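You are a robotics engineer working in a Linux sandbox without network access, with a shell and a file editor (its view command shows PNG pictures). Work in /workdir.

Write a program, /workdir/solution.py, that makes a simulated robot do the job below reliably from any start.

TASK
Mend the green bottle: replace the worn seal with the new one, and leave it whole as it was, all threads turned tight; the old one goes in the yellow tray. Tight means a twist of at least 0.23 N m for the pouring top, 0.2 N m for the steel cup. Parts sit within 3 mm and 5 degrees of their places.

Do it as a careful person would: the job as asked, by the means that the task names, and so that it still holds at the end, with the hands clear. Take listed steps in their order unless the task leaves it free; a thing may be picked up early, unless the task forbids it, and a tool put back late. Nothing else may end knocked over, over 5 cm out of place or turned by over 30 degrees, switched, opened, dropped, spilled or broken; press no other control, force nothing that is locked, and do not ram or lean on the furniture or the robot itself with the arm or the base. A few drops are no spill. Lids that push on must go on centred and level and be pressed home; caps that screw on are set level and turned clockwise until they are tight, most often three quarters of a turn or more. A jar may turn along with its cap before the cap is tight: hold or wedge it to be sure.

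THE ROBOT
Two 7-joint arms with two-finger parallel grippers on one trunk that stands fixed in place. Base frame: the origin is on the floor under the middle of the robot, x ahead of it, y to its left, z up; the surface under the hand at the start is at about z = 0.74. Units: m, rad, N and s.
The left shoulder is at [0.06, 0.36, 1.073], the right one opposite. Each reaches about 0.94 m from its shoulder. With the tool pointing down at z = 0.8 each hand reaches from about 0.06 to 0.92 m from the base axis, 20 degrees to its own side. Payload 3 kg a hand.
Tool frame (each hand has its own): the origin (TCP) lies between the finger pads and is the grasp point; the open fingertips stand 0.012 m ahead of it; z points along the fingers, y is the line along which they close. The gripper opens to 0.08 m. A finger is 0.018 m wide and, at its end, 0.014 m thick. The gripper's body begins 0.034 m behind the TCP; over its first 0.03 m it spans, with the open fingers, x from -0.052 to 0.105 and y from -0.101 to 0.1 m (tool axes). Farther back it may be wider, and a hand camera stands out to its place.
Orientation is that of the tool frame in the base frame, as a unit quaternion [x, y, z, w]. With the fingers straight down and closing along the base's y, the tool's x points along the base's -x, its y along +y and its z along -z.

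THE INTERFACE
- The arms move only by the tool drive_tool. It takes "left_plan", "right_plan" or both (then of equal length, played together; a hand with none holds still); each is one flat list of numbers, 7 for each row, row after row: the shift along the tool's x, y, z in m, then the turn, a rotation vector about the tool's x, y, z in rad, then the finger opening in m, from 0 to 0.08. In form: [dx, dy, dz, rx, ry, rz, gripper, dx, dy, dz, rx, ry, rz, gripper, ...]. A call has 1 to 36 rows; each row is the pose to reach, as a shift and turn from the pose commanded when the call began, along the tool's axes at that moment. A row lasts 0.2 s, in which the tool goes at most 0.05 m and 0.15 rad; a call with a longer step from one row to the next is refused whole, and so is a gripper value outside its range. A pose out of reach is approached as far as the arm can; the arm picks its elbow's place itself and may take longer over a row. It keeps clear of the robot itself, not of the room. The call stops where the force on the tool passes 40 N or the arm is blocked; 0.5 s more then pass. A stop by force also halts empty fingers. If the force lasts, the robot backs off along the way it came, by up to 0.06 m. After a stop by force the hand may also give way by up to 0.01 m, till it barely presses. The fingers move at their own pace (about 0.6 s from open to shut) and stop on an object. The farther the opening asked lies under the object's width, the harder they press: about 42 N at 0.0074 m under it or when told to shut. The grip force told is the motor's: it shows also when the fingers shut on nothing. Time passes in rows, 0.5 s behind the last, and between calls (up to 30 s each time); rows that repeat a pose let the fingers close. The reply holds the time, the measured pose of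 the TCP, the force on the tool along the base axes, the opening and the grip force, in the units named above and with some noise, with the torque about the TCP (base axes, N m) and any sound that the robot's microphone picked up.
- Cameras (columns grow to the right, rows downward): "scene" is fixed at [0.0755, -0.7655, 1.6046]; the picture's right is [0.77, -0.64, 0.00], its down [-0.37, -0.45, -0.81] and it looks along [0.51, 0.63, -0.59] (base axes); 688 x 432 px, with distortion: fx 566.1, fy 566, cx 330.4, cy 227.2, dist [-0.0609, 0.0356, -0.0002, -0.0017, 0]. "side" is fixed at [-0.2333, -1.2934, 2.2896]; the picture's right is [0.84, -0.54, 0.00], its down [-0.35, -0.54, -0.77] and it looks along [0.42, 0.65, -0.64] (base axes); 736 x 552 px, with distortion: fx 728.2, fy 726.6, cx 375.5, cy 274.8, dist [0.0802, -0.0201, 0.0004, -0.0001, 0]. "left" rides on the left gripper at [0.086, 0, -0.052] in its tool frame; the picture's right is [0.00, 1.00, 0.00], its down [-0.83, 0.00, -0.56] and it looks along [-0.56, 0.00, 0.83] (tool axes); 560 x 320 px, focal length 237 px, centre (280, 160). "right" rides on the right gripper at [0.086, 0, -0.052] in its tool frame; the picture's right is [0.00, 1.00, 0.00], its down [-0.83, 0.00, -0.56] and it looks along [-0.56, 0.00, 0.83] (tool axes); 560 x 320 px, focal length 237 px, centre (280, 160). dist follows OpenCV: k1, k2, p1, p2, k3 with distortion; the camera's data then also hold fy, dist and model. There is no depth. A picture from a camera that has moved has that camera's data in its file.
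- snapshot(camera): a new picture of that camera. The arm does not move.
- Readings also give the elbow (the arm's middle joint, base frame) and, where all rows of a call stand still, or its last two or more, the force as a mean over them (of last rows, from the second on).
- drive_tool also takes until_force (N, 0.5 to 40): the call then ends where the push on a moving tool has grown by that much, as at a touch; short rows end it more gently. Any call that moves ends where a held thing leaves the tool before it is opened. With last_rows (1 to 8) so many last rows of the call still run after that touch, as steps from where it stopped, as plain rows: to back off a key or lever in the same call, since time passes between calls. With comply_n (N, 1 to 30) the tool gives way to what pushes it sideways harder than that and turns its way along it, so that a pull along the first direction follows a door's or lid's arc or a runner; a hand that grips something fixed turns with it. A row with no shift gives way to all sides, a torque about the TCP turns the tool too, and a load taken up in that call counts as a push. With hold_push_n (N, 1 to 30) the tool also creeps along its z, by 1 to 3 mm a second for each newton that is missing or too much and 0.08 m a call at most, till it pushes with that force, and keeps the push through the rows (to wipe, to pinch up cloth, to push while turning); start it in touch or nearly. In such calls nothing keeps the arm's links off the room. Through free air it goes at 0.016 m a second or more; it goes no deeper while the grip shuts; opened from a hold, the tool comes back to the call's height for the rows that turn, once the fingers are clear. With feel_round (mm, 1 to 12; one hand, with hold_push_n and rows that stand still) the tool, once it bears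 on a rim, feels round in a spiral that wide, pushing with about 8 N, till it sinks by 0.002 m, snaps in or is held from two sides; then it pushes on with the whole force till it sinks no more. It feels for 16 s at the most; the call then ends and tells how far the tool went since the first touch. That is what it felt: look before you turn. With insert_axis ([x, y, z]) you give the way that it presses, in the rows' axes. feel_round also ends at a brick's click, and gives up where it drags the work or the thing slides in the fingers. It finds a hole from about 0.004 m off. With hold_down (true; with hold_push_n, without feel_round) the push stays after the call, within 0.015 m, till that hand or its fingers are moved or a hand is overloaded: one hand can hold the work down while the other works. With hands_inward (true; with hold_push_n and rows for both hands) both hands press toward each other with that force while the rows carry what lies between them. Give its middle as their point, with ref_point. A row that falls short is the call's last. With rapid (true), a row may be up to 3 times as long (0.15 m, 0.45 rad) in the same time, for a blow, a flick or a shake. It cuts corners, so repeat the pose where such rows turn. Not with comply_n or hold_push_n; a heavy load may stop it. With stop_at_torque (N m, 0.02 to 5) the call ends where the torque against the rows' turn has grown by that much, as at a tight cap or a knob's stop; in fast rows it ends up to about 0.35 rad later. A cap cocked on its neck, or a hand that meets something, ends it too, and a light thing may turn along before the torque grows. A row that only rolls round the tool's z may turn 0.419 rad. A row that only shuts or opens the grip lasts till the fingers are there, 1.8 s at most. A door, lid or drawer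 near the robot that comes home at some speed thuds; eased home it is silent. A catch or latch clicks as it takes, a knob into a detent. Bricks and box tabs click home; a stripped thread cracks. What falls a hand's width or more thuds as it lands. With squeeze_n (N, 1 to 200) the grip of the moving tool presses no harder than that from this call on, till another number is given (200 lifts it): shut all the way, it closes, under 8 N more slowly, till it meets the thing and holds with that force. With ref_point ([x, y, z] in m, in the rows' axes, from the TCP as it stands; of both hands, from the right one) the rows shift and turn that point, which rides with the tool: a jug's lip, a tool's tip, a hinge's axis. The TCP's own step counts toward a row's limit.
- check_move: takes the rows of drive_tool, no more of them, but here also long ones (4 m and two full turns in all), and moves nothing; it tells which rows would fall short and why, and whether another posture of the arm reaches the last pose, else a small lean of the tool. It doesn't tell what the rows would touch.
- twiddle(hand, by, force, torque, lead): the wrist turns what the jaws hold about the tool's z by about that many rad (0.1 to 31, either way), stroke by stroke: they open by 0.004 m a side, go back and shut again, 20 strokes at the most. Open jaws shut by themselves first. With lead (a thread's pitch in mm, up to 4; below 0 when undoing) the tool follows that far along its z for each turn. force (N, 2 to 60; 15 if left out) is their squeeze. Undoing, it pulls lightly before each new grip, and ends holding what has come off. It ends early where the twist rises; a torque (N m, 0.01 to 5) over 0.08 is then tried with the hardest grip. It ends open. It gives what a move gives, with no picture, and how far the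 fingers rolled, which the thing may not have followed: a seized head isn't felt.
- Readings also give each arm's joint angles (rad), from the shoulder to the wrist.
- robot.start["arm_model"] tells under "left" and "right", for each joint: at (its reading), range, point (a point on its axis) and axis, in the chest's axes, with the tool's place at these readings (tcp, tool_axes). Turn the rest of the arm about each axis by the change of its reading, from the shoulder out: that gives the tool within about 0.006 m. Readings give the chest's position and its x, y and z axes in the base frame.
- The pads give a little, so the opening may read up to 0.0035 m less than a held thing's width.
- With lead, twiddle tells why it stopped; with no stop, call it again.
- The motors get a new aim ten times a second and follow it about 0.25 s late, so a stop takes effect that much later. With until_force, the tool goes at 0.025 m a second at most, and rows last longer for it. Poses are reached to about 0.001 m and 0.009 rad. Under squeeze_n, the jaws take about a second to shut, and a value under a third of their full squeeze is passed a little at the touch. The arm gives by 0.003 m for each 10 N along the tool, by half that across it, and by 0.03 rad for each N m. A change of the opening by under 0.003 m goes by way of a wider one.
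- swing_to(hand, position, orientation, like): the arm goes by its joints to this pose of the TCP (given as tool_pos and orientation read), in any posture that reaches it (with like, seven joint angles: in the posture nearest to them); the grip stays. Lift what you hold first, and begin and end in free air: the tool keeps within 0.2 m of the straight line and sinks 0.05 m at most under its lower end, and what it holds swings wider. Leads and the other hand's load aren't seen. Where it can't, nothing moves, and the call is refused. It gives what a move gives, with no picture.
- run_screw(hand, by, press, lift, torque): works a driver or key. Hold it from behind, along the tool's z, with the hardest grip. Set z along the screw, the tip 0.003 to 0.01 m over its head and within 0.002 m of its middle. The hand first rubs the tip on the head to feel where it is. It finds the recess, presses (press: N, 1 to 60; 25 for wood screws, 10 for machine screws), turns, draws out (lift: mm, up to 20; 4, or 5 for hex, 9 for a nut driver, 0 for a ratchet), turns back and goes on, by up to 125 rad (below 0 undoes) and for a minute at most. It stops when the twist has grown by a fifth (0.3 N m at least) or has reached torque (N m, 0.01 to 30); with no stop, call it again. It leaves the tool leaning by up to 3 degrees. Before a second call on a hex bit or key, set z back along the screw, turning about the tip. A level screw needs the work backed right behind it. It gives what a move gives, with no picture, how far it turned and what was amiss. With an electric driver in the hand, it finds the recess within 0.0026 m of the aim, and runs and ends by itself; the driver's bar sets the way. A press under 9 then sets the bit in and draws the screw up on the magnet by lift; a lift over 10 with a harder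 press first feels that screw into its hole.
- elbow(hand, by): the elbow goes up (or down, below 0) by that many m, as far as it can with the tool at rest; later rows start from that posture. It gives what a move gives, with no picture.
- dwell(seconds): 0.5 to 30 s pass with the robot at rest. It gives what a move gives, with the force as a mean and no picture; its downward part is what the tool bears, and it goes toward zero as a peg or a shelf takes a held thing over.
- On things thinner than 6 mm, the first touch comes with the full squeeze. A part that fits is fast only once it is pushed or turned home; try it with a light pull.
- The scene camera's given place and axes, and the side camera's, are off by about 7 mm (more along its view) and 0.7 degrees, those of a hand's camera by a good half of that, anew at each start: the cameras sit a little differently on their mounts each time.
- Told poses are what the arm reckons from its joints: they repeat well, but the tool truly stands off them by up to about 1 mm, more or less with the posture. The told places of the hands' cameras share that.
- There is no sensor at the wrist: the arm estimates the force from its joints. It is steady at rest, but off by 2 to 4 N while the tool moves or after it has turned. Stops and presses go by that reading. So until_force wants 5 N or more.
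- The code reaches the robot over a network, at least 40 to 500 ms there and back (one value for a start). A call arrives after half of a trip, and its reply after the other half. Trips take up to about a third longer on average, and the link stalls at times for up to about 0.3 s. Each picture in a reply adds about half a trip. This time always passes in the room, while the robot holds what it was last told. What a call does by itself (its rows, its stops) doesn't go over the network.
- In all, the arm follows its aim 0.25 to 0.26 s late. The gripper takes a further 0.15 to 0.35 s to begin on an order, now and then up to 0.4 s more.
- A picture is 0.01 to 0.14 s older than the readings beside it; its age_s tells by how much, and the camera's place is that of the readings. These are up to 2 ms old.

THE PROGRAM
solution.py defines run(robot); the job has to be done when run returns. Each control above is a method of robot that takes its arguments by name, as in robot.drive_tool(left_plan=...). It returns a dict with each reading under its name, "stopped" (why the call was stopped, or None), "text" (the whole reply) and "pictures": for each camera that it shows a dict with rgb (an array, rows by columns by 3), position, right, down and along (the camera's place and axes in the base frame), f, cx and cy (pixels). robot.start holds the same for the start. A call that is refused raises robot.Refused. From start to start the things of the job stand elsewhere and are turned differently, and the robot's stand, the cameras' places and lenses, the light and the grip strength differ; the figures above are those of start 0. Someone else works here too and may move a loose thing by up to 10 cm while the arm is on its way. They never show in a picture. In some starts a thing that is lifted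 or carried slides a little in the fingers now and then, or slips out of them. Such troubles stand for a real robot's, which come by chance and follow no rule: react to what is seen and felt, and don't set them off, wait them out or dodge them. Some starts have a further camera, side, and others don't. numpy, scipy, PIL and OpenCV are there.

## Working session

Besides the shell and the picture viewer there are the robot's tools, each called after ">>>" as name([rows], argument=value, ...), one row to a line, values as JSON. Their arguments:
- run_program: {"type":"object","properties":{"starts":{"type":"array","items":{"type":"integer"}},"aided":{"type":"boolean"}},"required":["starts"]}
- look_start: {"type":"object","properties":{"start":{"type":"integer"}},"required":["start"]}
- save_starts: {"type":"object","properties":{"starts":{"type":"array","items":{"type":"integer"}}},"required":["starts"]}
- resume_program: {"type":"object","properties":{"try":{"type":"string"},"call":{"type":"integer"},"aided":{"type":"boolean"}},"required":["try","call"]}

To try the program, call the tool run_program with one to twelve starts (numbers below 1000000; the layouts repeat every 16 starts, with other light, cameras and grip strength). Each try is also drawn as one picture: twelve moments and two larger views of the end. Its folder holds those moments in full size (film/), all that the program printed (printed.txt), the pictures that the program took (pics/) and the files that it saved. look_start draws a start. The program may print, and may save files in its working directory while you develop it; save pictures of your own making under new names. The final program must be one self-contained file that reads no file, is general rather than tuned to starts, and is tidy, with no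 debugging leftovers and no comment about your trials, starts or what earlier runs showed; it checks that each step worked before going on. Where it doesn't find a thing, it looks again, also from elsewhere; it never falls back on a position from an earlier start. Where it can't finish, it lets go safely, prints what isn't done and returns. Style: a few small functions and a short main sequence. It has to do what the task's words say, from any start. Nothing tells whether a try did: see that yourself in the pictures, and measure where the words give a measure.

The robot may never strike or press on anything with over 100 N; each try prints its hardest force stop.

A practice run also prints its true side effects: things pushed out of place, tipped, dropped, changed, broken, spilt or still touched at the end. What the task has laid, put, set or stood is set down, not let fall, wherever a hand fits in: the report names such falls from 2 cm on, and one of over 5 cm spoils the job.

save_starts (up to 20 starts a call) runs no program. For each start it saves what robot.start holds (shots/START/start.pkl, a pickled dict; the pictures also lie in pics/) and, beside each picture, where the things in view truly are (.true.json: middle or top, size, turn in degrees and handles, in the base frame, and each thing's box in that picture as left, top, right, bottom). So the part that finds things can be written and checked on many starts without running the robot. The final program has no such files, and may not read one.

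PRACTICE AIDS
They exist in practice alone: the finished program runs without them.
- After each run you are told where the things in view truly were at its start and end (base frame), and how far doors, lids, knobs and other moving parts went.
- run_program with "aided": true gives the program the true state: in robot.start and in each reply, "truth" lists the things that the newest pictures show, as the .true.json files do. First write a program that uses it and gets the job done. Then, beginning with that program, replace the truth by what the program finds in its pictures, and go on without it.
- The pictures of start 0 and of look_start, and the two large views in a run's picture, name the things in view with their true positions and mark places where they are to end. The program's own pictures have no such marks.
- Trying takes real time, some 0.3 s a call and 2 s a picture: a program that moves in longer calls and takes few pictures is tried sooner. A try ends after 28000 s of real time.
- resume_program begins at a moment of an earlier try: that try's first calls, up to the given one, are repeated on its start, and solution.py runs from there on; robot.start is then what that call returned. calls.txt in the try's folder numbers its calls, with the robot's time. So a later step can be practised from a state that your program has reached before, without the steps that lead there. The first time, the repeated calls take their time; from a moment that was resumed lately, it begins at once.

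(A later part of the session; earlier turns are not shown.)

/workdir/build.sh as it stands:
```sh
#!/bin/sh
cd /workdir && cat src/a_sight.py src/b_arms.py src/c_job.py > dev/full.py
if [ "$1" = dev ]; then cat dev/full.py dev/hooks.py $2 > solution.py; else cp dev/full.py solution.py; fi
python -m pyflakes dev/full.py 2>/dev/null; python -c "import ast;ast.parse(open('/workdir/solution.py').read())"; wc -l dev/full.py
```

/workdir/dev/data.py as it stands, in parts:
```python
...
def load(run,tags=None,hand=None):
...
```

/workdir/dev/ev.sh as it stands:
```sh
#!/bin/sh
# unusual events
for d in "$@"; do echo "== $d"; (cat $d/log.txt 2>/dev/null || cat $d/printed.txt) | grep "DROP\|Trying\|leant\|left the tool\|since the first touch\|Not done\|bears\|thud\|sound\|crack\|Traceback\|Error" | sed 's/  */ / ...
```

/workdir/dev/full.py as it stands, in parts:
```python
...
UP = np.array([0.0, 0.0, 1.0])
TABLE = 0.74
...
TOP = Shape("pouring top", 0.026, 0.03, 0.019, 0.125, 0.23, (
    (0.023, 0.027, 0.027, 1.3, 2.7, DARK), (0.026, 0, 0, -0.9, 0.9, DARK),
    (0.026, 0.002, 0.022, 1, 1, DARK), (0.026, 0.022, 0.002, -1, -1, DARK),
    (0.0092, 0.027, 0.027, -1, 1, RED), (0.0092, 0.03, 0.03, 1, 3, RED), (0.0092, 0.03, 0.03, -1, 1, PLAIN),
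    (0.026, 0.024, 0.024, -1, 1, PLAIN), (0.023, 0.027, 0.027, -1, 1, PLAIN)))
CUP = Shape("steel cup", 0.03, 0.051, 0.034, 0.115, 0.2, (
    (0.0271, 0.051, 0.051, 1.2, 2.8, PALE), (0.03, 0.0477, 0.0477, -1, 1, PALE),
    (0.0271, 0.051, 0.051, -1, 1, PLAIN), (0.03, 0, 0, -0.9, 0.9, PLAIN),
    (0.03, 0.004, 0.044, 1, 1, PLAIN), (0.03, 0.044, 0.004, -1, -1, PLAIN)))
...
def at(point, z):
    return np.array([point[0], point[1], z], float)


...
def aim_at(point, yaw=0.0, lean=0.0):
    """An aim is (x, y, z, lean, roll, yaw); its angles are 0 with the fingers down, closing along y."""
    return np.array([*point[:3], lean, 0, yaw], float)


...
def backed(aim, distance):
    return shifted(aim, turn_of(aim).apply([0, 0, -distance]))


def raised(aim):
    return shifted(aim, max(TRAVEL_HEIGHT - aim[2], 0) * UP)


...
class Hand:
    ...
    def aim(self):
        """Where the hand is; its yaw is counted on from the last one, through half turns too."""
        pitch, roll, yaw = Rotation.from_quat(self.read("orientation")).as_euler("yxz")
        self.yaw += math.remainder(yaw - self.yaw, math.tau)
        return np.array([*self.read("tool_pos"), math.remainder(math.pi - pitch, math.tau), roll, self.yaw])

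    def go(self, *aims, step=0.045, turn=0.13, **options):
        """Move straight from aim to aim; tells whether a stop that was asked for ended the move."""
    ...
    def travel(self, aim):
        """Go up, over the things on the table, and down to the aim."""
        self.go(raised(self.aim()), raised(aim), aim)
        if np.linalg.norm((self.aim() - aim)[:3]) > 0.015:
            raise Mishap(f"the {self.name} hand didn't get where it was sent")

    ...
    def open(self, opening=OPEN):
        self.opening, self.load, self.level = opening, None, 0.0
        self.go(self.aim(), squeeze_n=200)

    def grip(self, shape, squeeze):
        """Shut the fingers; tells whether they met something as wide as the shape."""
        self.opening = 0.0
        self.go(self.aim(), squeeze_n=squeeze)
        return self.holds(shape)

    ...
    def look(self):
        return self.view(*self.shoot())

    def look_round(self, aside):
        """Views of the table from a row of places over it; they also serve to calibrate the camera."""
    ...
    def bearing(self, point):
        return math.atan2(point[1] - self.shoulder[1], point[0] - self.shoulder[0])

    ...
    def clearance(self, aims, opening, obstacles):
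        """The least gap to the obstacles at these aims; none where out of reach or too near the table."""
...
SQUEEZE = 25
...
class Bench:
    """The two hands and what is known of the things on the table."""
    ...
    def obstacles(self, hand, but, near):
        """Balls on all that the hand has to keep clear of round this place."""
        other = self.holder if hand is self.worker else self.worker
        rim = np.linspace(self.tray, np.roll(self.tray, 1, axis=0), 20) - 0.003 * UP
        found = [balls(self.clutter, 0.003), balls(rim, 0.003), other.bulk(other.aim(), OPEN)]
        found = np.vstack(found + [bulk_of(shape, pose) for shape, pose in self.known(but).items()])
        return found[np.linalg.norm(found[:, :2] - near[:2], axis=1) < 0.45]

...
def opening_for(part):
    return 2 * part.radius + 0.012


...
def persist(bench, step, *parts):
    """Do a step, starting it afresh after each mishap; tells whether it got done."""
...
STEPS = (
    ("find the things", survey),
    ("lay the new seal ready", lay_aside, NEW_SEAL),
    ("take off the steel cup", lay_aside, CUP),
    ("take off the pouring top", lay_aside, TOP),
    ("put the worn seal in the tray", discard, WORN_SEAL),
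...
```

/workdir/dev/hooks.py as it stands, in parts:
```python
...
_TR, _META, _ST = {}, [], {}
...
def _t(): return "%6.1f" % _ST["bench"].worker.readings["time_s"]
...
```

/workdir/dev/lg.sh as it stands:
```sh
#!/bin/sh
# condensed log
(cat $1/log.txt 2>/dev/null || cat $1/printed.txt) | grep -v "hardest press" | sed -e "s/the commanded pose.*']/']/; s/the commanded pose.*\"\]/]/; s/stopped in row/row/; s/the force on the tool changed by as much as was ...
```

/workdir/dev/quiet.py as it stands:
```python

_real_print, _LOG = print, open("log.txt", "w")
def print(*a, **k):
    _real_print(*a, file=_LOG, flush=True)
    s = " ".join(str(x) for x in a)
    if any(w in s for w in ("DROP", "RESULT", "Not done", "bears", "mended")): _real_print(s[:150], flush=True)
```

>>> run_program(starts=[106], aided=true)

```text
start 106: the program ran to its end; ended at 22 s after 97 calls; force stops 0; side effects: none; picture: runs/020_start106/film.png
truly, at the start (base frame, m): vacuum bottle middle [0.591, 0.067, 0.808], turned -123.0 degrees; new seal middle [0.736, 0.016, 0.745], turned -147.0 degrees; steel cup middle [0.591, 0.067, 0.881], turned -123.0 degrees; scrap tray top [0.662, 0.198, 0.744], turned -100.0 degrees; yellow tray middle [0.662, 0.198, 0.751], turned -100.0 degrees; seal card middle [0.695, -0.199, 0.743], turned -90.0 degrees; red baby t-shirt middle [0.723, 0.467, 0.76], its own corners (two of the hem, then the upper outer ends) [[0.679, 0.488, 0.741], [0.711, 0.484, 0.742], [0.661, 0.497, 0.743], [0.754, 0.413, 0.741]], the middle of its top edge [0.731, 0.536, 0.742], 28% lying open; leaflet middle [0.894, -0.06, 0.873], turned -92.0 degrees
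truly, at the end (base frame, m): vacuum bottle middle [0.591, 0.067, 0.808], turned -123.0 degrees; new seal middle [0.736, 0.016, 0.745], turned -147.0 degrees; steel cup middle [0.591, 0.067, 0.881], turned -123.0 degrees; scrap tray top [0.662, 0.198, 0.744], turned -100.0 degrees; seal card middle [0.695, -0.199, 0.743], turned -90.0 degrees; leaflet middle [0.894, -0.06, 0.873], turned -92.0 degrees; red baby t-shirt middle [0.723, 0.467, 0.76], its own corners (two of the hem, then the upper outer ends) [[0.679, 0.488, 0.741], [0.711, 0.484, 0.742], [0.661, 0.497, 0.743], [0.754, 0.413, 0.741]], the middle of its top edge [0.731, 0.536, 0.742], 28% lying open
2) -1.02 150 True every row is in reach
(0.55, 0.22) -1.02 180 True left hand would fall short: row 14, 15 (row 14: joint 5 at its end (1 is at the shoulder); short by 0.05 m and 0.0 rad; no clear posture reaches the last pose from here; 
(0.55, 0.22) -1.02 210 True every row is in reach
(0.55, 0.22) 0.45 -120 True every row is in reach
(0.55, 0.22) 0.45 -90 True every row is in reach
(0.55, 0.22) 0.45 -60 True every row is in reach
(0.55, 0.22) 0.45 -30 True every row is in reach
(0.55, 0.22) 0.45 0 True every row is in reach
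(0.55, 0.22) 0.45 30 True every row is in reach
(0.55, 0.22) 0.45 60 True every row is in reach
(0.55, 0.22) 0.45 90 True every row is in reach
(0.55, 0.22) 0.45 120 True every row is in reach
(0.55, 0.22) 0.45 150 True every row is in reach
(0.55, 0.22) 0.45 180 True left hand would fall short: row 11, 12, 13, 14, 15 (row 11: joint 2, 7 at its end (1 is at the shoulder); short by 0.003 m and 0.192 rad; another posture of the arm reach
(0.55, 0.22) 0.45 210 True left hand would fall short: row 9, 10 (row 9: joint 2, 7 at its end (1 is at the shoulder); short by 0.002 m and 0.209 rad; another posture of the arm reaches the last po
(0.62, 0.38) -1.02 -120 True every row is in reach
(0.62, 0.38) -1.02 -90 True every row is in reach
(0.62, 0.38) -1.02 -60 True every row is in reach
(0.62, 0.38) -1.02 -30 True every row is in reach
(0.62, 0.38) -1.02 0 True every row is in reach
(0.62, 0.38) -1.02 30 True every row is in reach
(0.62, 0.38) -1.02 60 True every row is in reach
(0.62, 0.38) -1.02 90 True every row is in reach
(0.62, 0.38) -1.02 120 True every row is in reach
(0.62, 0.38) -1.02 150 True every row is in reach
(0.62, 0.38) -1.02 180 True left hand would fall short: row 14, 15 (row 14: joint 5 at its end (1 is at the shoulder); short by 0.031 m and 0.0 rad; no clear posture reaches the last pose from here;
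(0.62, 0.38) -1.02 210 True every row is in reach
(0.62, 0.38) 0.45 -120 True every row is in reach
(0.62, 0.38) 0.45 -90 True every row is in reach
(0.62, 0.38) 0.45 -60 True every row is in reach
(0.62, 0.38) 0.45 -30 True every row is in reach
(0.62, 0.38) 0.45 0 True every row is in reach
(0.62, 0.38) 0.45 30 True every row is in reach
(0.62, 0.38) 0.45 60 True every row is in reach
(0.62, 0.38) 0.45 90 True every row is in reach
(0.62, 0.38) 0.45 120 True every row is in reach
(0.62, 0.38) 0.45 150 True every row is in reach
(0.62, 0.38) 0.45 180 True every row is in reach
(0.62, 0.38) 0.45 210 True every row is in reach
```

```bash
cd /workdir && grep -v "every row" runs/020_start106/printed.txt | cut -c1-150
```

```text
(0.42, 0.14) -1.02 30 True left hand would fall short: row 10, 11, 12, 13, 14, 15 (row 10: the arm would meet the other arm; short by 0.014 m and 0.05
(0.42, 0.14) -1.02 150 True left hand would fall short: row 14, 15 (row 14: joint 5, 7 at its end (1 is at the shoulder); short by 0.014 m and 0.017 r
(0.42, 0.14) -1.02 180 True left hand would fall short: row 13, 14, 15 (row 13: joint 5 at its end (1 is at the shoulder); short by 0.032 m and 0.0 ra
(0.42, 0.14) 0.45 150 True left hand would fall short: row 11, 12, 13, 14, 15 (row 11: joint 2, 7 at its end (1 is at the shoulder); short by 0.004 m 
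(0.42, 0.14) 0.45 180 True left hand would fall short: row 10, 11, 12, 13, 14, 15 (row 10: joint 2, 7 at its end (1 is at the shoulder); short by 0.00
(0.42, 0.14) 0.45 210 True left hand would fall short: row 9, 10 (row 9: joint 2, 7 at its end (1 is at the shoulder); short by 0.002 m and 0.122 rad;
(0.44, 0.3) -1.02 180 True left hand would fall short: row 13, 14, 15 (row 13: joint 5 at its end (1 is at the shoulder); short by 0.046 m and 0.0 rad
(0.44, 0.3) 0.45 180 True left hand would fall short: row 12, 13, 14, 15 (row 12: joint 2, 7 at its end (1 is at the shoulder); short by 0.044 m and 0
(0.55, 0.22) -1.02 180 True left hand would fall short: row 14, 15 (row 14: joint 5 at its end (1 is at the shoulder); short by 0.05 m and 0.0 rad; no
(0.55, 0.22) 0.45 180 True left hand would fall short: row 11, 12, 13, 14, 15 (row 11: joint 2, 7 at its end (1 is at the shoulder); short by 0.003 m 
(0.55, 0.22) 0.45 210 True left hand would fall short: row 9, 10 (row 9: joint 2, 7 at its end (1 is at the shoulder); short by 0.002 m and 0.209 rad;
(0.62, 0.38) -1.02 180 True left hand would fall short: row 14, 15 (row 14: joint 5 at its end (1 is at the shoulder); short by 0.031 m and 0.0 rad; n
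```

```bash
cd /workdir && cat > dev/e_tumble.py <<'E'

import random as _rnd
def _mid(cap): return np.array(_TR[cap.name]["centre"])
def quarter(bench, cap, yaw, goal=None):
    w = bench.worker
    def pivot(c, lean): return backed(aim_at(c, yaw, lean), 0.006)
    w.open(opening_for(cap)); c = _mid(cap)
    w.travel(backed(pivot(c, 0.45), 0.07)); w.look(); c = _mid(cap)
    w.go(pivot(c, 0.45), step=0.01, until_force=10)
    ok = w.grip(cap, SQUEEZE)
    w.go(pivot(c + 0.04 * UP, 0.45), pivot(c + 0.04 * UP, -1.01)); w.look()
    w.go(pivot(at(c, TABLE + 0.038), -1.01), step=0.01)
    w.go(pivot(at(c, TABLE + 0.012), -1.01), step=0.002, until_force=7)
    z = w.aim()[2]; w.open(opening_for(cap)); w.go(backed(w.aim(), 0.07), step=0.02); w.look()
    print(_t(), "RESULT", cap.name, ok, "z %.4f" % z, "yaw %.0f" % math.degrees(yaw), c, "->", _TR[cap.name]["centre"], _TR[cap.name]["tilt"], _TR[cap.name]["yaw"])
    w.go(raised(w.aim()))
def run(robot):
    bench = Bench(robot); w = bench.worker
    rng = _rnd.Random(str(robot.start["pictures"]["left"]["rgb"][5, :9]))
    for _, *step in STEPS[:4]:
        if not persist(bench, *step): return
    yaws = {}
    for cap in (TOP, CUP):
        c = _mid(cap); obst = bench.obstacles(w, cap, c); best = []
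        for swing in np.radians(np.arange(-120, 121, 10)):
            yaw = w.bearing(c) - swing
            aims = [backed(aim_at(at(c, TABLE + 0.024), yaw, l), b) for l in (0.45, -1.01) for b in (0.006, 0.05)]
            best.append((min(w.clearance(aims, 0.07, obst), 0.015) + 0.003 * rng.random(), yaw))
        yaws[cap] = max(best)[1]; print("RESULT yaw", max(best))
    _META.append(dict(tag="calib", eye=list(w.eye), axes=w.axes.tolist(), yaws={c.name: y for c, y in yaws.items()}))
    for k in range(1, 5):
        for cap in (TOP, CUP): quarter(bench, cap, yaws[cap])
        if k == 4: break
        eye = w.eye, w.axes
        w.look_round(0.2); w.eye, w.axes = eye
        for cap in (TOP, CUP):
            w.open(opening_for(cap))
            for n in range(4):
                yaw = w.bearing(_mid(cap)) - math.radians(rng.uniform(-90, 140))
                if n == 0: yaw = yaws[cap]
                w.travel(backed(aim_at(_mid(cap) + [rng.uniform(-.01, .01), rng.uniform(-.01, .01), 0], yaw, rng.choice([0, 0, 0.3])), 0.09)); w.look()
    persist(bench, stand_clear)
E
./build.sh dev "dev/quiet.py dev/e_tumble.py"; cat dev/data.py; cat shots/0/pics/*scene.true.json 2>/dev/null | head -50
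```

```text
985 dev/full.py
import json,os,glob,cv2,numpy as np
from scipy.spatial.transform import Rotation as Rot
np.set_printoptions(precision=4,suppress=True,linewidth=170)
def pic(path):
    d=json.load(open(path[:-4]+'.json')); d['rgb']=cv2.imread(path)[...,::-1].copy(); d['path']=path; return d
def load(run,tags=None,hand=None):
    m=json.load(open(run+'/meta.json')); fs=sorted(f for f in glob.glob(run+'/pics/*.png') if not os.path.basename(f).startswith('000'))
    assert len(m)==len(fs),(run,len(m),len(fs))
    out=[]
    for a,f in zip(m,fs):
        if (tags is None or any(a['tag'].removeprefix('call/').startswith(t) for t in tags)) and hand in(None,a['hand']):
            a['pic']=pic(f); a['p']=np.array(a['p']); a['R']=Rot.from_quat(a['q']); out.append(a)
            if not os.environ.get('TOLD'):
                k=np.radians(34.2); A=np.array([[0,1,0],[-np.cos(k),0,-np.sin(k)],[-np.sin(k),0,np.cos(k)]])@a['R'].as_matrix().T
                a['pic'].update(position=a['p']+a['R'].apply([0.0863,0,-0.0522]),right=A[0],down=A[1],along=A[2])
    return out
def start_pic(run,hand): return pic(run+'/pics/000_%s.png'%hand)
def tile(ims,cols,path,scale=1):
    ims=[cv2.resize(i,None,fx=scale,fy=scale,interpolation=cv2.INTER_AREA if scale<1 else cv2.INTER_CUBIC) for i in ims]
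    while len(ims)%cols: ims.append(np.zeros_like(ims[0]))
    cv2.imwrite(path,np.vstack([np.hstack(ims[i:i+cols]) for i in range(0,len(ims),cols)])[...,::-1])
{"time_s": 0.0, "things": [{"name": "vacuum bottle", "centre": [0.599, 0.133, 0.808], "size": [0.06, 0.06, 0.137], "yaw": -84.0, "tilt": 0, "foot_top_z": [0.74, 0.877], "box": [238, 225, 268, 270]}, {"name": "new seal", "centre": [0.695, -0.121, 0.75], "size": [0.052, 0.052, 0.01], "yaw": -10.0, "tilt": 12, "foot_top_z": [0.738, 0.763], "box": [345, 290, 369, 308]}, {"name": "steel cup", "centre": [0.599, 0.133, 0.881], "size": [0.06, 0.06, 0.051], "yaw": -84.0, "tilt": 0, "foot_top_z": [0.855, 0.906], "box": [236, 199, 265, 232]}, {"name": "scrap tray", "top": [0.724, 0.284, 0.744], "size": [0.114, 0.094], "yaw": -94.0}, {"name": "seal card", "centre": [0.643, -0.109, 0.743], "size": [0.09, 0.09, 0.006], "yaw": -79.0, "tilt": 0, "foot_top_z": [0.74, 0.746], "box": [306, 288, 365, 331]}]}
```

>>> run_program(starts=[106,101,104,107], aided=true)

```text
start 106: the program ran to its end; ended at 1072 s after 679 calls; force stops 0; side effects: none; picture: runs/021_start106/film.png
truly, at the start (base frame, m): vacuum bottle middle [0.591, 0.067, 0.808], turned -123.0 degrees; new seal middle [0.736, 0.016, 0.745], turned -147.0 degrees; steel cup middle [0.591, 0.067, 0.881], turned -123.0 degrees; scrap tray top [0.662, 0.198, 0.744], turned -100.0 degrees; yellow tray middle [0.662, 0.198, 0.751], turned -100.0 degrees; seal card middle [0.695, -0.199, 0.743], turned -90.0 degrees; red baby t-shirt middle [0.723, 0.467, 0.76], its own corners (two of the hem, then the upper outer ends) [[0.679, 0.488, 0.741], [0.711, 0.484, 0.742], [0.661, 0.497, 0.743], [0.754, 0.413, 0.741]], the middle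 of its top edge [0.731, 0.536, 0.742], 28% lying open; leaflet middle [0.894, -0.06, 0.873], turned -92.0 degrees
truly, at the end (base frame, m): vacuum bottle middle [0.593, 0.059, 0.808], turned -119.0 degrees; new seal middle [0.44, 0.229, 0.745], turned -169.0 degrees; pouring top middle [0.593, 0.059, 0.886], turned -82.0 degrees; steel cup middle [0.44, 0.34, 0.765], turned -22.0 degrees; worn seal middle [0.593, 0.059, 0.86], turned -119.0 degrees; scrap tray top [0.662, 0.198, 0.744], turned -100.0 degrees; yellow baby t-shirt middle [0.723, -0.48, 0.763], its own corners (two of the hem, then the upper outer ends) [[0.779, -0.528, 0.775], [0.627, -0.53, 0.742], [0.709, -0.384, 0.741], [0.798, -0.511, 0.767]], the middle of its top edge [0.789, -0.525, 0.742], 25% lying open; red baby t-shirt middle [0.723, 0.467, 0.76], its own corners (two of the hem, then the upper outer ends) [[0.679, 0.488, 0.741], [0.711, 0.484, 0.742], [0.661, 0.497, 0.743], [0.754, 0.413, 0.741]], the middle of its top edge [0.731, 0.536, 0.742], 28% lying open

start 101: the program ran to its end; ended at 676 s after 398 calls; force stops 0; side effects: none; picture: runs/021_start101/film.png
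truly, at the start (base frame, m): vacuum bottle middle [0.648, -0.043, 0.808], turned -64.0 degrees; new seal middle [0.715, -0.311, 0.745], turned 12.0 degrees; steel cup middle [0.648, -0.043, 0.881], turned -64.0 degrees; scrap tray top [0.671, 0.165, 0.744], turned -67.0 degrees; yellow tray middle [0.671, 0.165, 0.751], turned -67.0 degrees
truly, at the end (base frame, m): vacuum bottle middle [0.645, -0.043, 0.808], turned -61.0 degrees; new seal middle [0.44, 0.13, 0.745], turned 60.0 degrees; pouring top middle [0.561, 0.299, 0.766], turned -30.0 degrees; steel cup middle [0.442, 0.228, 0.765], turned -25.0 degrees; worn seal middle [0.645, -0.043, 0.86], turned -61.0 degrees; scrap tray top [0.671, 0.165, 0.744], turned -67.0 degrees; seal card middle [0.637, -0.166, 0.743], turned -97.0 degrees; leaflet middle [0.887, 0.013, 0.873], turned -88.0 degrees; yellow tray middle [0.671, 0.165, 0.751], turned -67.0 degrees; yellow baby t-shirt middle [0.723, -0.479, 0.763], its own corners (two of the hem, then the upper outer ends) [[0.779, -0.528, 0.775], [0.627, -0.53, 0.742], [0.709, -0.384, 0.741], [0.798, -0.511, 0.767]], the middle of its top edge [0.79, -0.525, 0.742], 25% lying open; red baby t-shirt middle [0.723, 0.467, 0.76], its own corners (two of the hem, then the upper outer ends) [[0.679, 0.488, 0.741], [0.711, 0.485, 0.742], [0.661, 0.498, 0.743], [0.754, 0.413, 0.741]], the middle of its top edge [0.73, 0.536, 0.742], 28% lying open
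RESULT yaw (np.float64(0.012093288975657248), np.float64(1.0377410534143925))
RESULT yaw (0.01651607630233669, np.float64(-2.0512081233991815))
 259.4 RESULT pouring top True z 0.7708 yaw 59 [0.549 0.269 0.755] -> [0.564, 0.295, 0.755] 180 -73.0
 287.9 RESULT steel cup True z 0.7754 yaw -118 [0.44  0.24  0.765] -> [0.441, 0.237, 0.77] 90 -27.0
 387.3 RESULT pouring top True z 0.7692 yaw 59 [0.564 0.295 0.755] -> [0.559, 0.302, 0.766] 90 -33.0
 416.3 RESULT steel cup True z 0.7706 yaw -118 [0.441 0.237 0.77 ] -> [0.441, 0.235, 0.765] 180 -30.0
 512.5 RESULT pouring top True z 0.7615 yaw 59 [0.559 0.302 0.766] -> [0.557, 0.3, 0.755] 0 30.0
 540.9 RESULT steel cup True z 0.7740 yaw -118 [0.441 0.235 0.765] -> [0.442, 0.229, 0.77] 90 -27.0
 635.5 RESULT pouring top True z 0.7703 yaw 59 [0.557 0.3   0.755] -> [0.561, 0.299, 0.766] 90 -30.0
 665.1 RESULT steel cup True z 0.7707 yaw -118 [0.442 0.229 0.77 ] -> [0.442, 0.228, 0.765] 0 -25.0

start 104: the program crashed; ended at 414 s after 260 calls; force stops 0; side effects: tea flask is still touched; flask cup is still touched; picture: runs/021_start104/film.png
truly, at the start (base frame, m): vacuum bottle middle [0.77, 0.065, 0.808], turned -51.0 degrees; new seal middle [0.788, -0.198, 0.751], turned -151.0 degrees; steel cup middle [0.77, 0.065, 0.881], turned -51.0 degrees; scrap tray top [0.771, 0.193, 0.744], turned -90.0 degrees; seal card middle [0.751, -0.2, 0.743], turned -111.0 degrees
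truly, at the end (base frame, m): vacuum bottle middle [0.758, 0.061, 0.809], turned -50.0 degrees; new seal middle [0.441, 0.23, 0.745], turned -92.0 degrees; pouring top middle [0.548, 0.249, 0.755], turned 19.0 degrees; steel cup middle [0.461, 0.341, 0.811], turned -62.0 degrees; worn seal middle [0.758, 0.061, 0.86], turned -50.0 degrees; scrap tray top [0.771, 0.193, 0.744], turned -90.0 degrees; yellow tray middle [0.771, 0.193, 0.751], turned -90.0 degrees; leaflet middle [0.968, -0.083, 0.873], turned -96.0 degrees; seal card middle [0.751, -0.2, 0.743], turned -111.0 degrees; red baby t-shirt middle [0.823, 0.467, 0.76], its own corners (two of the hem, then the upper outer ends) [[0.779, 0.489, 0.741], [0.811, 0.485, 0.742], [0.761, 0.498, 0.743], [0.854, 0.413, 0.741]], the middle of its top edge [0.83, 0.536, 0.742], 28% lying open
RESULT yaw (0.017919078192196024, np.float64(-1.6170921713248119))
RESULT yaw (0.017985576330592813, np.float64(0.6458104192855224))
 281.6 RESULT pouring top True z 0.7698 yaw -93 [0.55  0.25  0.755] -> [0.547, 0.249, 0.766] 90 -3.0
 308.2 RESULT steel cup True z 0.7745 yaw 37 [0.461 0.339 0.765] -> [0.462, 0.34, 0.77] 90 -53.0
 395.5 RESULT pouring top True z 0.7594 yaw -93 [0.547 0.249 0.766] -> [0.548, 0.249, 0.755] 180 19.0
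Traceback (most recent call last):
  File "solution.py", line 1089, in run
    for cap in (TOP, CUP): quarter(bench, cap, yaws[cap])
                           ~~~~~~~^^^^^^^^^^^^^^^^^^^^^^^
  File "solution.py", line 1068, in quarter
    w.go(pivot(c + 0.04 * UP, 0.45), pivot(c + 0.04 * UP, -1.01)); w.look()
    ~~~~^^^^^^^^^^^^^^^^^^^^^^^^^^^^^^^^^^^^^^^^^^^^^^^^^^^^^^^^^
  File "solution.py", line 339, in go
    raise Mishap(f"the {self.name} hand was stopped: {stopped}")
<run_path>.Mishap: the left hand was stopped: stopped in row 8 (left hand): the arm was blocked (forearm on something outside); the commanded pose is now the measured one

start 107: the program ran to its end; ended at 649 s after 395 calls; force stops 0; side effects: none; picture: runs/021_start107/film.png
truly, at the start (base frame, m): vacuum bottle middle [0.644, -0.071, 0.808], turned -95.0 degrees; new seal middle [0.78, -0.002, 0.745], turned -176.0 degrees; steel cup middle [0.644, -0.071, 0.881], turned -95.0 degrees; scrap tray top [0.695, 0.124, 0.744], turned -125.0 degrees; seal card middle [0.699, -0.23, 0.743], turned -92.0 degrees; yellow baby t-shirt middle [0.773, -0.53, 0.763], its own corners (two of the hem, then the upper outer ends) [[0.829, -0.578, 0.775], [0.677, -0.58, 0.742], [0.759, -0.434, 0.741], [0.848, -0.561, 0.767]], the middle of its top edge [0.839, -0.575, 0.742], 25% lying open; yellow tray middle [0.695, 0.124, 0.751], turned -125.0 degrees
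truly, at the end (base frame, m): vacuum bottle middle [0.642, -0.072, 0.808], turned -94.0 degrees; new seal middle [0.441, 0.121, 0.745], turned 150.0 degrees; pouring top middle [0.421, 0.02, 0.755], turned -103.0 degrees; steel cup middle [0.479, 0.275, 0.765], turned -50.0 degrees; worn seal middle [0.642, -0.071, 0.86], turned -94.0 degrees; scrap tray top [0.695, 0.124, 0.744], turned -125.0 degrees; seal card middle [0.699, -0.23, 0.743], turned -92.0 degrees; yellow tray middle [0.695, 0.124, 0.751], turned -125.0 degrees; leaflet middle [0.923, 0.001, 0.873], turned -90.0 degrees
RESULT yaw (0.01760059840461289, np.float64(0.9904771401594499))
RESULT yaw (0.01791277600391908, np.float64(0.543040218576422))
 265.6 RESULT pouring top True z 0.7694 yaw 57 [0.431 0.011 0.755] -> [0.421, 0.019, 0.766] 90 -37.0
 291.9 RESULT steel cup True z 0.7742 yaw 31 [0.44  0.23  0.765] -> [0.442, 0.228, 0.77] 90 -58.0
 381.8 RESULT pouring top True z 0.7607 yaw 57 [0.421 0.019 0.766] -> [0.423, 0.019, 0.755] 180 41.0
 406.5 RESULT steel cup True z 0.7710 yaw 31 [0.442 0.228 0.77 ] -> [0.443, 0.228, 0.765] 180 -69.0
 494.3 RESULT pouring top True z 0.7692 yaw 57 [0.423 0.019 0.755] -> [0.423, 0.023, 0.766] 90 -33.0
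 518.9 RESULT steel cup True z 0.7736 yaw 31 [0.474 0.274 0.765] -> [0.479, 0.276, 0.77] 90 -59.0
 614.3 RESULT pouring top True z 0.7635 yaw 57 [0.423 0.023 0.766] -> [0.421, 0.02, 0.755] 0 -103.0
 640.0 RESULT steel cup True z 0.7705 yaw 31 [0.479 0.276 0.77 ] -> [0.479, 0.275, 0.765] 0 -50.0
```

```bash
cd /workdir && dev/ev.sh runs/021_start106; dev/lg.sh runs/021_start106 | sed -n '/STEP lay_aside ..pouring/,$p' | head -90
```

```text
== runs/021_start106
 155.5 >> left ['stopped in row 3 (left hand): the held thing left the tool'] F [1.5 0. 0.9] p [0.5901 0.0696 0.9541]
Trying again: the left hand was stopped: stopped in row 3 (left hand): the held thing left the tool; the commanded pose is now the measured one.
 250.5 >> left ['stopped in row 6 (left hand): the held thing left the tool'] F [-1.3 1.3 0.4] p [0.5599 0.2025 0.9604]
Trying again: the left hand was stopped: stopped in row 6 (left hand): the held thing left the tool; the commanded pose is now the measured one.
Trying again: there is no room to pick up the pouring top.
Trying again: the pouring top isn't seen.
Trying again: there is no room to pick up the pouring top.
Trying again: the pouring top isn't seen.
Trying again: there is no room to pick up the pouring top.
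Trying again: the pouring top isn't where it was.
Trying again: there is no room to pick up the pouring top.
 188.1 STEP lay_aside ['pouring top'] cpu 11
 194.2 measure pouring top [0.5889 0.0662 0.8649] like 0.81 err [-1.1 0.2 -0.1] tilt 0.0/0
 204.6 screw False wound 610 Tz 0.17 0.29 F [ 0.1 -1.8 -0.1] true z 0.8660 yaw -12.0 tilt 0 bottle z 0.7405 yaw -122.0
 211.3 screw False wound 500 Tz 0.25 0.28 F [ 1.1 -2.7 0.3] true z 0.8670 yaw 98.0 tilt 0 bottle z 0.7405 yaw -122.0
 218.2 screw False wound 390 Tz 0.19 0.28 F [-0.1 -1.7 -0.2] true z 0.8680 yaw -153.0 tilt 0 bottle z 0.7405 yaw -122.0
 224.8 screw False wound 279 Tz 0.10 0.43 F [ 0.6 -4.1 0.5] true z 0.8690 yaw -44.0 tilt 1 bottle z 0.7405 yaw -121.0
 231.6 screw False wound 169 Tz 0.15 0.28 F [-0.3 -1.4 0.9] true z 0.8700 yaw 65.0 tilt 0 bottle z 0.7405 yaw -121.0
 238.3 screw False wound 59 Tz 0.24 0.27 F [ 0.2 -0.3 -1.8] true z 0.8710 yaw 175.0 tilt 0 bottle z 0.7405 yaw -121.0
 245.1 screw False wound -51 Tz 0.29 0.43 F [ 0.4 -2.2 -0.8] true z 0.8710 yaw -75.0 tilt 1 bottle z 0.7405 yaw -121.0
 248.6 ** moved pouring top [0.59, 0.067, 0.886] -> [0.589, 0.066, 0.927] tilt 1
 248.6 best_grip left pouring top [0.54 0.29] cost 0.41 lean,yaw [0.0, -73.0]
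 250.5 ++ in hand pouring top [-121.9 -33.3 89.3] tilt 21 at [0.5599 0.2025 0.9604]
 250.5 >> left ['row 6 (left hand): the held thing left the tool'] F [-1.3 1.3 0.4] p [0.5599 0.2025 0.9604]
Trying again: the left hand was stopped: row 6 (left hand): the held thing left the tool; the commanded pose is now the measured one.
 269.0 find_tray [0.6608 0.1987] true [0.662, 0.198, 0.744]
 314.4 spot pouring top [ 0.975 -0.02 ] score 0.35 err [ 390. -96. -132.] tilt 0.0/20
 314.4 find_tray [0.6606 0.1984] true [0.662, 0.198, 0.744]
 319.8 best_grip left pouring top [ 0.975 -0.02 ] cost inf lean,yaw None
 319.8 best_grip right pouring top [ 0.975 -0.02 ] cost inf lean,yaw None
 321.2 choose_azimuth 77 (bearing 39)
 331.2 measure bottle [0.5881 0.0683 0.74 ] like 0.70 err [-0.9 2.3 0.5] tilt 0.0/0
 334.7 measure bottle [0.5912 0.0669 0.74 ] like 0.58 err [2.2 0.9 0.5] tilt 0.0/0
 338.7 grip right bottle True w 0.0592 f 44.9
 338.7 slide_bottle [0.5912 0.0669]
 338.7 slide_bottle [0.5912 0.0669]
 352.1 best_grip left pouring top [ 0.975 -0.02 ] cost inf lean,yaw None
 352.1 best_grip right pouring top [ 0.975 -0.02 ] cost inf lean,yaw None
Trying again: there is no room to pick up the pouring top.
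 385.6 find_tray [0.6608 0.1996] true [0.662, 0.198, 0.744]
 419.6 find_tray [0.6615 0.1998] true [0.662, 0.198, 0.744]
Trying again: the pouring top isn't seen.
 461.5 spot pouring top [ 0.845 -0.055] score 0.35 err [ 258. -130. -132.] tilt 0.0/20
 461.5 find_tray [0.6607 0.1971] true [0.662, 0.198, 0.744]
 468.0 best_grip left pouring top [ 0.845 -0.055] cost inf lean,yaw None
 468.0 best_grip right pouring top [ 0.845 -0.055] cost inf lean,yaw None
 469.5 choose_azimuth 77 (bearing 39)
 479.4 measure bottle [0.5899 0.0678 0.74 ] like 0.70 err [-1.1 1.8 0.5] tilt 0.0/0
 482.8 measure bottle [0.5895 0.0671 0.74 ] like 0.58 err [-1.5 1.1 0.5] tilt 0.0/0
 486.9 grip right bottle True w 0.0592 f 44.5
 486.9 slide_bottle [0.5895 0.0671]
 486.9 slide_bottle [0.5895 0.0671]
 500.5 best_grip left pouring top [ 0.845 -0.055] cost inf lean,yaw None
 500.5 best_grip right pouring top [ 0.845 -0.055] cost inf lean,yaw None
Trying again: there is no room to pick up the pouring top.
 536.1 find_tray [0.6605 0.1989] true [0.662, 0.198, 0.744]
 542.4 best_grip left pouring top [ 0.915 -0.035] cost inf lean,yaw None
 542.4 best_grip right pouring top [ 0.915 -0.035] cost inf lean,yaw None
 543.8 choose_azimuth 71 (bearing 39)
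 554.0 measure bottle [0.5887 0.0685 0.74 ] like 0.70 err [-0.3 2.5 0.5] tilt 0.0/0
 557.5 measure bottle [0.5877 0.0681 0.74 ] like 0.58 err [-1.3 2.1 0.5] tilt 0.0/0
 561.7 grip right bottle True w 0.0585 f 44.3
 561.7 slide_bottle [0.5877 0.0681]
 561.7 slide_bottle [0.5877 0.0681]
 575.1 best_grip left pouring top [ 0.915 -0.035] cost inf lean,yaw None
 575.1 best_grip right pouring top [ 0.915 -0.035] cost inf lean,yaw None
Trying again: there is no room to pick up the pouring top.
 613.4 find_tray [0.6608 0.199 ] true [0.662, 0.198, 0.744]
 648.2 find_tray [0.6611 0.1983] true [0.662, 0.198, 0.744]
Trying again: the pouring top isn't seen.
 685.6 find_tray [0.6607 0.2003] true [0.662, 0.198, 0.744]
 720.2 find_tray [0.6601 0.1996] true [0.662, 0.198, 0.744]
Trying again: the pouring top isn't seen.
 761.1 spot pouring top [ 0.975 -0.1 ] score 0.34 err [ 391. -175. -132.] tilt 0.0/20
 761.1 find_tray [0.6602 0.1969] true [0.662, 0.198, 0.744]
 767.4 best_grip left pouring top [ 0.975 -0.1 ] cost inf lean,yaw None
 767.4 best_grip right pouring top [ 0.975 -0.1 ] cost inf lean,yaw None
 768.8 choose_azimuth 83 (bearing 39)
 778.7 measure bottle [0.5858 0.0679 0.74 ] like 0.68 err [-2.2 2.9 0.5] tilt 0.0/0
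 782.3 measure bottle [0.5896 0.0661 0.74 ] like 0.55 err [1.6 1.1 0.5] tilt 0.0/0
 786.6 grip right bottle True w 0.0596 f 44.7
 786.6 slide_bottle [0.5896 0.0661]
 786.6 slide_bottle [0.5896 0.0661]
 800.1 best_grip left pouring top [ 0.975 -0.1 ] cost inf lean,yaw None
 800.1 best_grip right pouring top [ 0.975 -0.1 ] cost inf lean,yaw None
Trying again: there is no room to pick up the pouring top.
 835.5 spot pouring top [ 0.975 -0.02 ] score 0.34 err [ 390. -95. -132.] tilt 0.0/20
 835.5 find_tray [0.6612 0.1989] true [0.662, 0.198, 0.744]
 840.8 best_grip left pouring top [ 0.975 -0.02 ] cost inf lean,yaw None
 840.8 best_grip right pouring top [ 0.975 -0.02 ] cost inf lean,yaw None
 842.2 choose_azimuth 89 (bearing 39)
 852.4 measure bottle [0.5877 0.0674 0.74 ] like 0.69 err [-1.3 2.4 0.5] tilt 0.0/0
 855.8 measure bottle [0.5903 0.0668 0.74 ] like 0.58 err [1.3 1.8 0.5] tilt 0.0/0
 859.8 grip right bottle True w 0.0588 f 44.7
 859.8 slide_bottle [0.5903 0.0668]
 859.8 slide_bottle [0.5903 0.0668]
 873.2 best_grip left pouring top [ 0.975 -0.02 ] cost inf lean,yaw None
 873.2 best_grip right pouring top [ 0.975 -0.02 ] cost inf lean,yaw None
Trying again: there is no room to pick up the pouring top.
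 908.4 spot pouring top [ 0.86 -0.05] score 0.34 err [ 273. -124. -132.] tilt 0.0/20
 908.4 find_tray [0.6605 0.1988] true [0.662, 0.198, 0.744]
```

View /workdir/runs/021_start104/film.png

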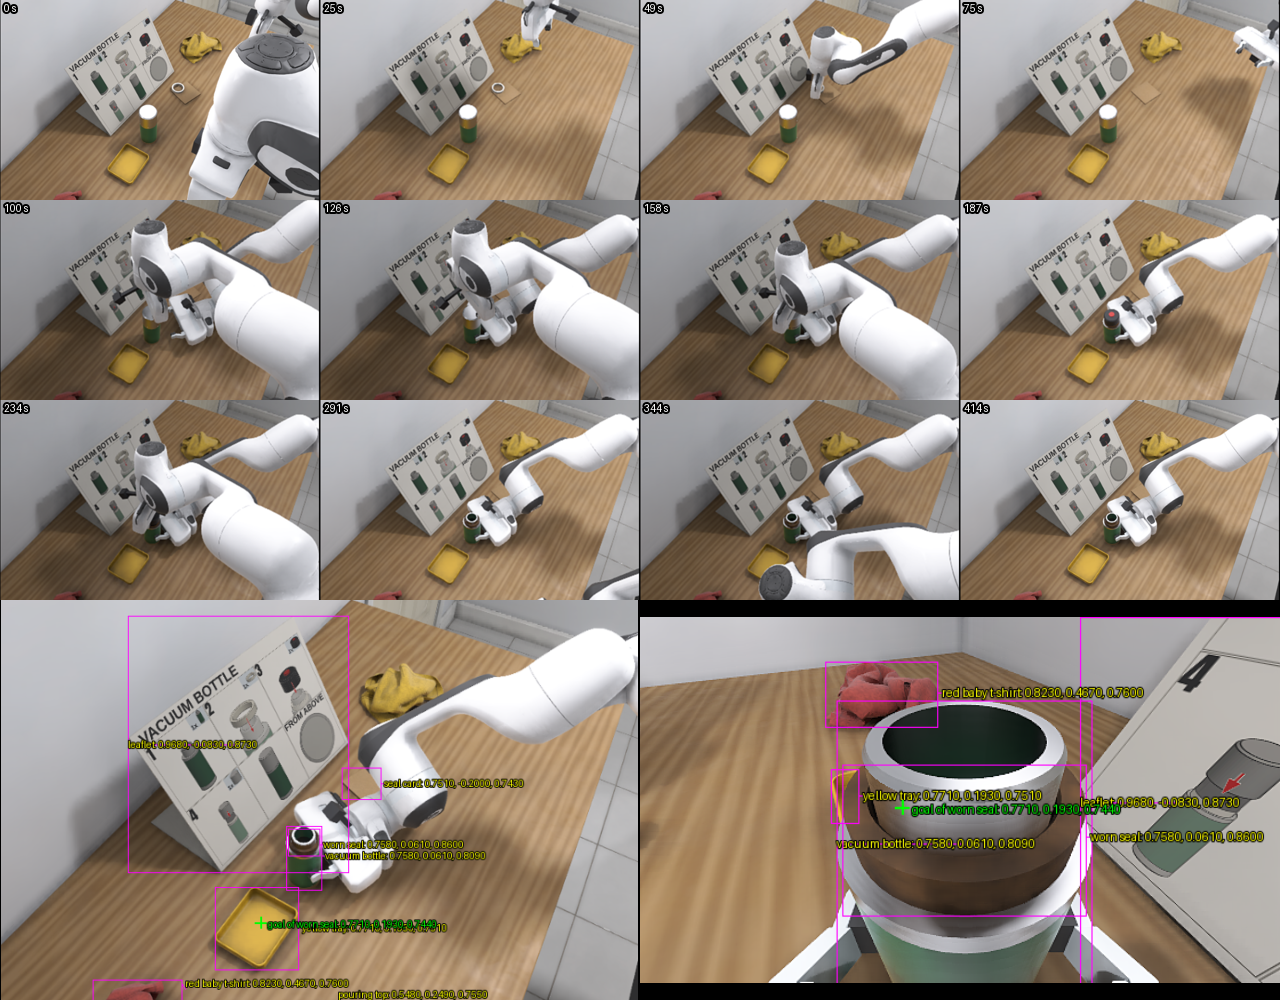

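```bash
cd /workdir && sed -n 218,242p runs/019_start106/calls.txt | tr '\n' ';'; echo; dev/lg.sh runs/021_start106 | sed -n '/STEP lay_aside ..steel/,/STEP lay_aside ..pouring/p' | tail -22; python - <<'E'
import json
for n in (229,233,244):
    print(n, json.load(open(f'/workdir/runs/019_start106/pics/{n}_left.json'))['position'])
E
grep -h "left the tool" -B2 -A4 runs/016_*/printed.txt | cut -c1-170 | sed 's/  */ /g'
```

```text
218 363.9 s snapshot;219 365.5 s drive_tool;220 371.0 s drive_tool;221 371.9 s drive_tool;222 373.1 s dwell;223 373.3 s snapshot;224 374.9 s drive_tool;225 376.1 s dwell;226 376.3 s snapshot;227 379.7 s drive_tool;228 381.4 s drive_tool;229 382.7 s drive_tool;230 387.4 s drive_tool;231 388.6 s dwell;232 388.8 s snapshot;233 391.0 s drive_tool;234 393.9 s drive_tool;235 395.1 s dwell;236 395.3 s snapshot;237 397.4 s drive_tool;238 399.8 s drive_tool;239 401.1 s drive_tool;240 402.6 s drive_tool;241 403.9 s dwell;242 404.1 s snapshot;
 100.4 measure steel cup [0.5892 0.0676 0.8557] like 0.52 err [-0.8 0.6 0.2] tilt 0.0/0
 110.6 screw False wound 610 Tz 0.17 0.42 F [ 0. -1.7 1.3] true z 0.8565 yaw -12.0 tilt 0 bottle z 0.7405 yaw -122.0
 117.5 screw False wound 499 Tz 0.21 0.27 F [-1.2 -0.4 -0.6] true z 0.8575 yaw 98.0 tilt 0 bottle z 0.7405 yaw -122.0
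 123.8 screw False wound 389 Tz 0.07 0.39 F [ 0.4 -2.8 2. ] true z 0.8575 yaw -152.0 tilt 0 bottle z 0.7405 yaw -122.0
 130.5 screw False wound 279 Tz 0.15 0.37 F [-1.1 0. 1.3] true z 0.8585 yaw -41.0 tilt 0 bottle z 0.7405 yaw -122.0
 137.2 screw False wound 169 Tz 0.15 0.38 F [0. 0.4 1.7] true z 0.8595 yaw 69.0 tilt 0 bottle z 0.7405 yaw -122.0
 144.0 screw False wound 58 Tz 0.20 0.36 F [-1. -3.4 2. ] true z 0.8605 yaw 179.0 tilt 0 bottle z 0.7405 yaw -122.0
 150.8 screw False wound -52 Tz 0.10 0.16 F [-1.3 -0.8 1.1] true z 0.8615 yaw -71.0 tilt 1 bottle z 0.7405 yaw -122.0
 154.3 ** moved steel cup [0.59, 0.068, 0.887] -> [0.59, 0.068, 0.924] tilt 1
 154.3 best_grip left steel cup [0.44 0.34] cost 0.17 lean,yaw [0.0, -53.0]
 155.5 ++ in hand steel cup [ 0.4 -1.1 92.6] tilt 0 at [0.5901 0.0696 0.9541]
 155.5 >> left ['row 3 (left hand): the held thing left the tool'] F [1.5 0. 0.9] p [0.5901 0.0696 0.9541]
Trying again: the left hand was stopped: row 3 (left hand): the held thing left the tool; the commanded pose is now the measured one.
 163.9 measure steel cup [0.5901 0.0676 0.8619] like 0.58 err [0.1 0.6 0.4] tilt 0.0/0
 174.9 ** moved steel cup [0.59, 0.068, 0.887] -> [0.59, 0.067, 0.927] tilt 0
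 174.9 best_grip left steel cup [0.44 0.34] cost 0.19 lean,yaw [0.0, -53.0]
 178.0 ++ in hand steel cup [-0.7 0.2 34.3] tilt 1 at [0.4403 0.3414 0.8048]
 179.2 see_load steel cup hang 33.9 tilt 0.3 err [ 0.3 -0.2 0.4] tilt 0.3/1
 183.8 >> left ['row 8 (left hand): FORCE'] F [ 2.2 -0.8 1.6] p [0.4399 0.3399 0.774 ]
 183.8 lower steel cup off [ 0.2 -0.2 0.1] F [ 2.2 -0.8 1.6] true [0.44 0.34 0.7405] tilt 0 to bottle [-150. 273.]
 188.1 measure steel cup [0.4402 0.3398 0.7403] like 0.80 err [ 0.2 -0.2 0.8] tilt 0.1/0
 188.1 STEP lay_aside ['pouring top'] cpu 11
229 [0.5087, 0.3699, 0.8806]
233 [0.5101, 0.3697, 0.8418]
244 [0.293, 0.2006, 1.1312]
 634.8 grip left steel cup True w 0.0592 f 24.0
 637.0 ++ in hand steel cup [-0.4 0.5 74.6] tilt 0 at [0.4396 0.2199 0.8141]
 637.0 >> left ['stopped in row 3 (left hand): the held thing left the tool'] F [ 1.4 0.5 -0.7] p [0.4396 0.2199 0.8141]
Trying again: the left hand was stopped: stopped in row 3 (left hand): the held thing left the tool; the commanded pose is now the measured one.
 658.7 spot steel cup [0.44 0.22] score 0.76 err [0. 0. 0.5] tilt 0.0/0
 658.7 find_tray [0.663 0.2134] true [0.663, 0.212, 0.744]
 667.3 measure pouring top [0.7408 0.0517 0.8654] like 0.97 err [-0.2 -0.3 0.4] tilt 0.0/0
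 667.3 best_grip left steel cup [0.44 0.22] cost 0.31 lean,yaw [0.0, -25.0]
--
 77.6 ++ in hand new seal [ 0.4 0.6 20.8] tilt 0 at [0.4588 0.2107 0.9628]
 79.3 ++ in hand new seal [-0.3 -4.5 71.8] tilt 0 at [0.4395 0.2307 0.8118]
 79.3 >> right ['heard: thud', 'stopped in row 5 (right hand): the held thing left the tool'] F [ 0. -2.6 -0.9] p [0.4395 0.2307 0.8118]
Trying again: the right hand was stopped: stopped in row 5 (right hand): the held thing left the tool; the commanded pose is now the measured one.
 94.2 spot new seal [0.44 0.23] score 0.49 err [ 0. -5. 0.] tilt 0.0/0
 94.2 find_tray None true [0.771, 0.193, 0.744]
 103.5 best_grip left new seal [0.44 0.23] cost 0.27 lean,yaw [0.0, -24.0]
 103.5 best_grip right new seal [0.44 0.23] cost 0.38 lean,yaw [0.0, 62.0]
--
 133.4 screw False wound 59 Tz -0.09 0.14 F [ 0.5 -0.9 -0.7] true z 0.8605 yaw 178.0 tilt 0 bottle z 0.7405 yaw -123.0
 139.8 screw False wound -51 Tz -0.12 0.13 F [0.9 0. 0.5] true z 0.8615 yaw -72.0 tilt 0 bottle z 0.7405 yaw -123.0
 143.1 >> left ['stopped in row 14 (left hand): the held thing left the tool'] F [-1.2 -0.5 -2.8] p [0.5914 0.0665 0.932 ]
 153.0 ** moved steel cup [0.592, 0.067, 0.887] -> [0.587, 0.074, 0.889] tilt 5
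 153.0 screw False wound -160 Tz -1.05 1.03 F [ 6.8 -2.5 -2.3] true z 0.8635 yaw -54.0 tilt 5 bottle z 0.7425 yaw -106.0
 156.4 ** moved steel cup [0.587, 0.074, 0.889] -> [0.584, 0.075, 0.927] tilt 7
 156.4 best_grip left steel cup [0.44 0.34] cost 0.17 lean,yaw [0.0, -53.0]
```

```bash
cd /workdir && cat > solution.py <<'E'
def run(robot):
    print(robot.start["text"][-600:])
    for cam in ["scene", "right", "scene", "scene", "scene"]:
        r = robot.snapshot(camera=cam)
        print(r["time_s"], [(t["name"], t.get("centre"), t.get("tilt")) for t in r["truth"] if "top" in t["name"]])
E
```

```text
(no output)
```

>>> resume_program(try="runs/019_start106", call=230, aided=true)

```text
start 106: the program crashed; ended at 388 s after 1 calls; force stops 0; side effects: tea flask is still touched; flask top is still touched; picture: runs/022_start106/film.png
truly, at the start (base frame, m): vacuum bottle middle [0.591, 0.067, 0.808], turned -123.0 degrees; new seal middle [0.736, 0.016, 0.745], turned -147.0 degrees; steel cup middle [0.591, 0.067, 0.881], turned -123.0 degrees; scrap tray top [0.662, 0.198, 0.744], turned -100.0 degrees; yellow tray middle [0.662, 0.198, 0.751], turned -100.0 degrees; seal card middle [0.695, -0.199, 0.743], turned -90.0 degrees; red baby t-shirt middle [0.723, 0.467, 0.76], its own corners (two of the hem, then the upper outer ends) [[0.679, 0.488, 0.741], [0.711, 0.484, 0.742], [0.661, 0.497, 0.743], [0.754, 0.413, 0.741]], the middle of its top edge [0.731, 0.536, 0.742], 28% lying open; leaflet middle [0.894, -0.06, 0.873], turned -92.0 degrees
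truly, at the end (base frame, m): vacuum bottle middle [0.589, 0.066, 0.809], turned -121.0 degrees; new seal middle [0.59, 0.065, 0.86], turned 142.0 degrees; pouring top middle [0.589, 0.067, 0.912], turned -178.0 degrees; steel cup middle [0.44, 0.34, 0.765], turned -77.0 degrees; worn seal middle [0.661, 0.199, 0.749], turned -68.0 degrees; scrap tray top [0.662, 0.198, 0.744], turned -100.0 degrees; yellow tray middle [0.662, 0.198, 0.751], turned -100.0 degrees; seal card middle [0.695, -0.199, 0.743], turned -90.0 degrees; leaflet middle [0.894, -0.06, 0.873], turned -92.0 degrees; red baby t-shirt middle [0.723, 0.467, 0.76], its own corners (two of the hem, then the upper outer ends) [[0.679, 0.488, 0.741], [0.711, 0.484, 0.742], [0.661, 0.497, 0.743], [0.754, 0.413, 0.741]], the middle of its top edge [0.731, 0.536, 0.742], 28% lying open
: 22.6
left_joint angles: [0.621, 0.37, -0.119, 1.997, 0.063, 0.777, -0.375]
left_elbow: [0.221, 0.2567, 1.3379]
right_tool_pos: [0.5891, 0.0645, 0.8002]
right_orientation: [0.58, 0.458, 0.529, -0.417]
right_ft_force: [-3.3, 2.1, 0.2]
right_wrist_torque: [0.05, -0.33, 0.22]
right_grip_width: 0.0592
right_grip_force: 44.4
right_joint angles: [0.173, 0.876, 0.33, 1.887, 2.075, 1.051, 0.218]
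right_elbow: [0.3441, -0.2829, 1.2152]
left joints allow a turn about the tool's z of: [3.84, -2.967]
chest position: [-0.0002, -0.0001, 1.0728]
chest axes: [[1.0, 0.0, 0.0], [0.0, 1.0, 0.0], [0.0, 0.0, 1.0]]
Traceback (most recent call last):
  File "solution.py", line 5, in run
    print(r["time_s"], [(t["name"], t.get("centre"), t.get("tilt")) for t in r["truth"] if "top" in t["name"]])
          ~^^^^^^^^^^
KeyError: 'time_s'
```

```bash
cd /workdir && cat > solution.py <<'E'
def run(robot):
    print([l for l in robot.start["text"].split("\n") if l.startswith(("stopped", "heard", "left_tool_pos", "left_grip"))])
    for cam in ["left", "right", "scene", "left", "right"]:
        r = robot.snapshot(camera=cam)
        print(cam, [(t["name"], t.get("centre"), t.get("tilt")) for t in r["truth"] if "top" in t["name"]])
E
```

```text
(no output)
```

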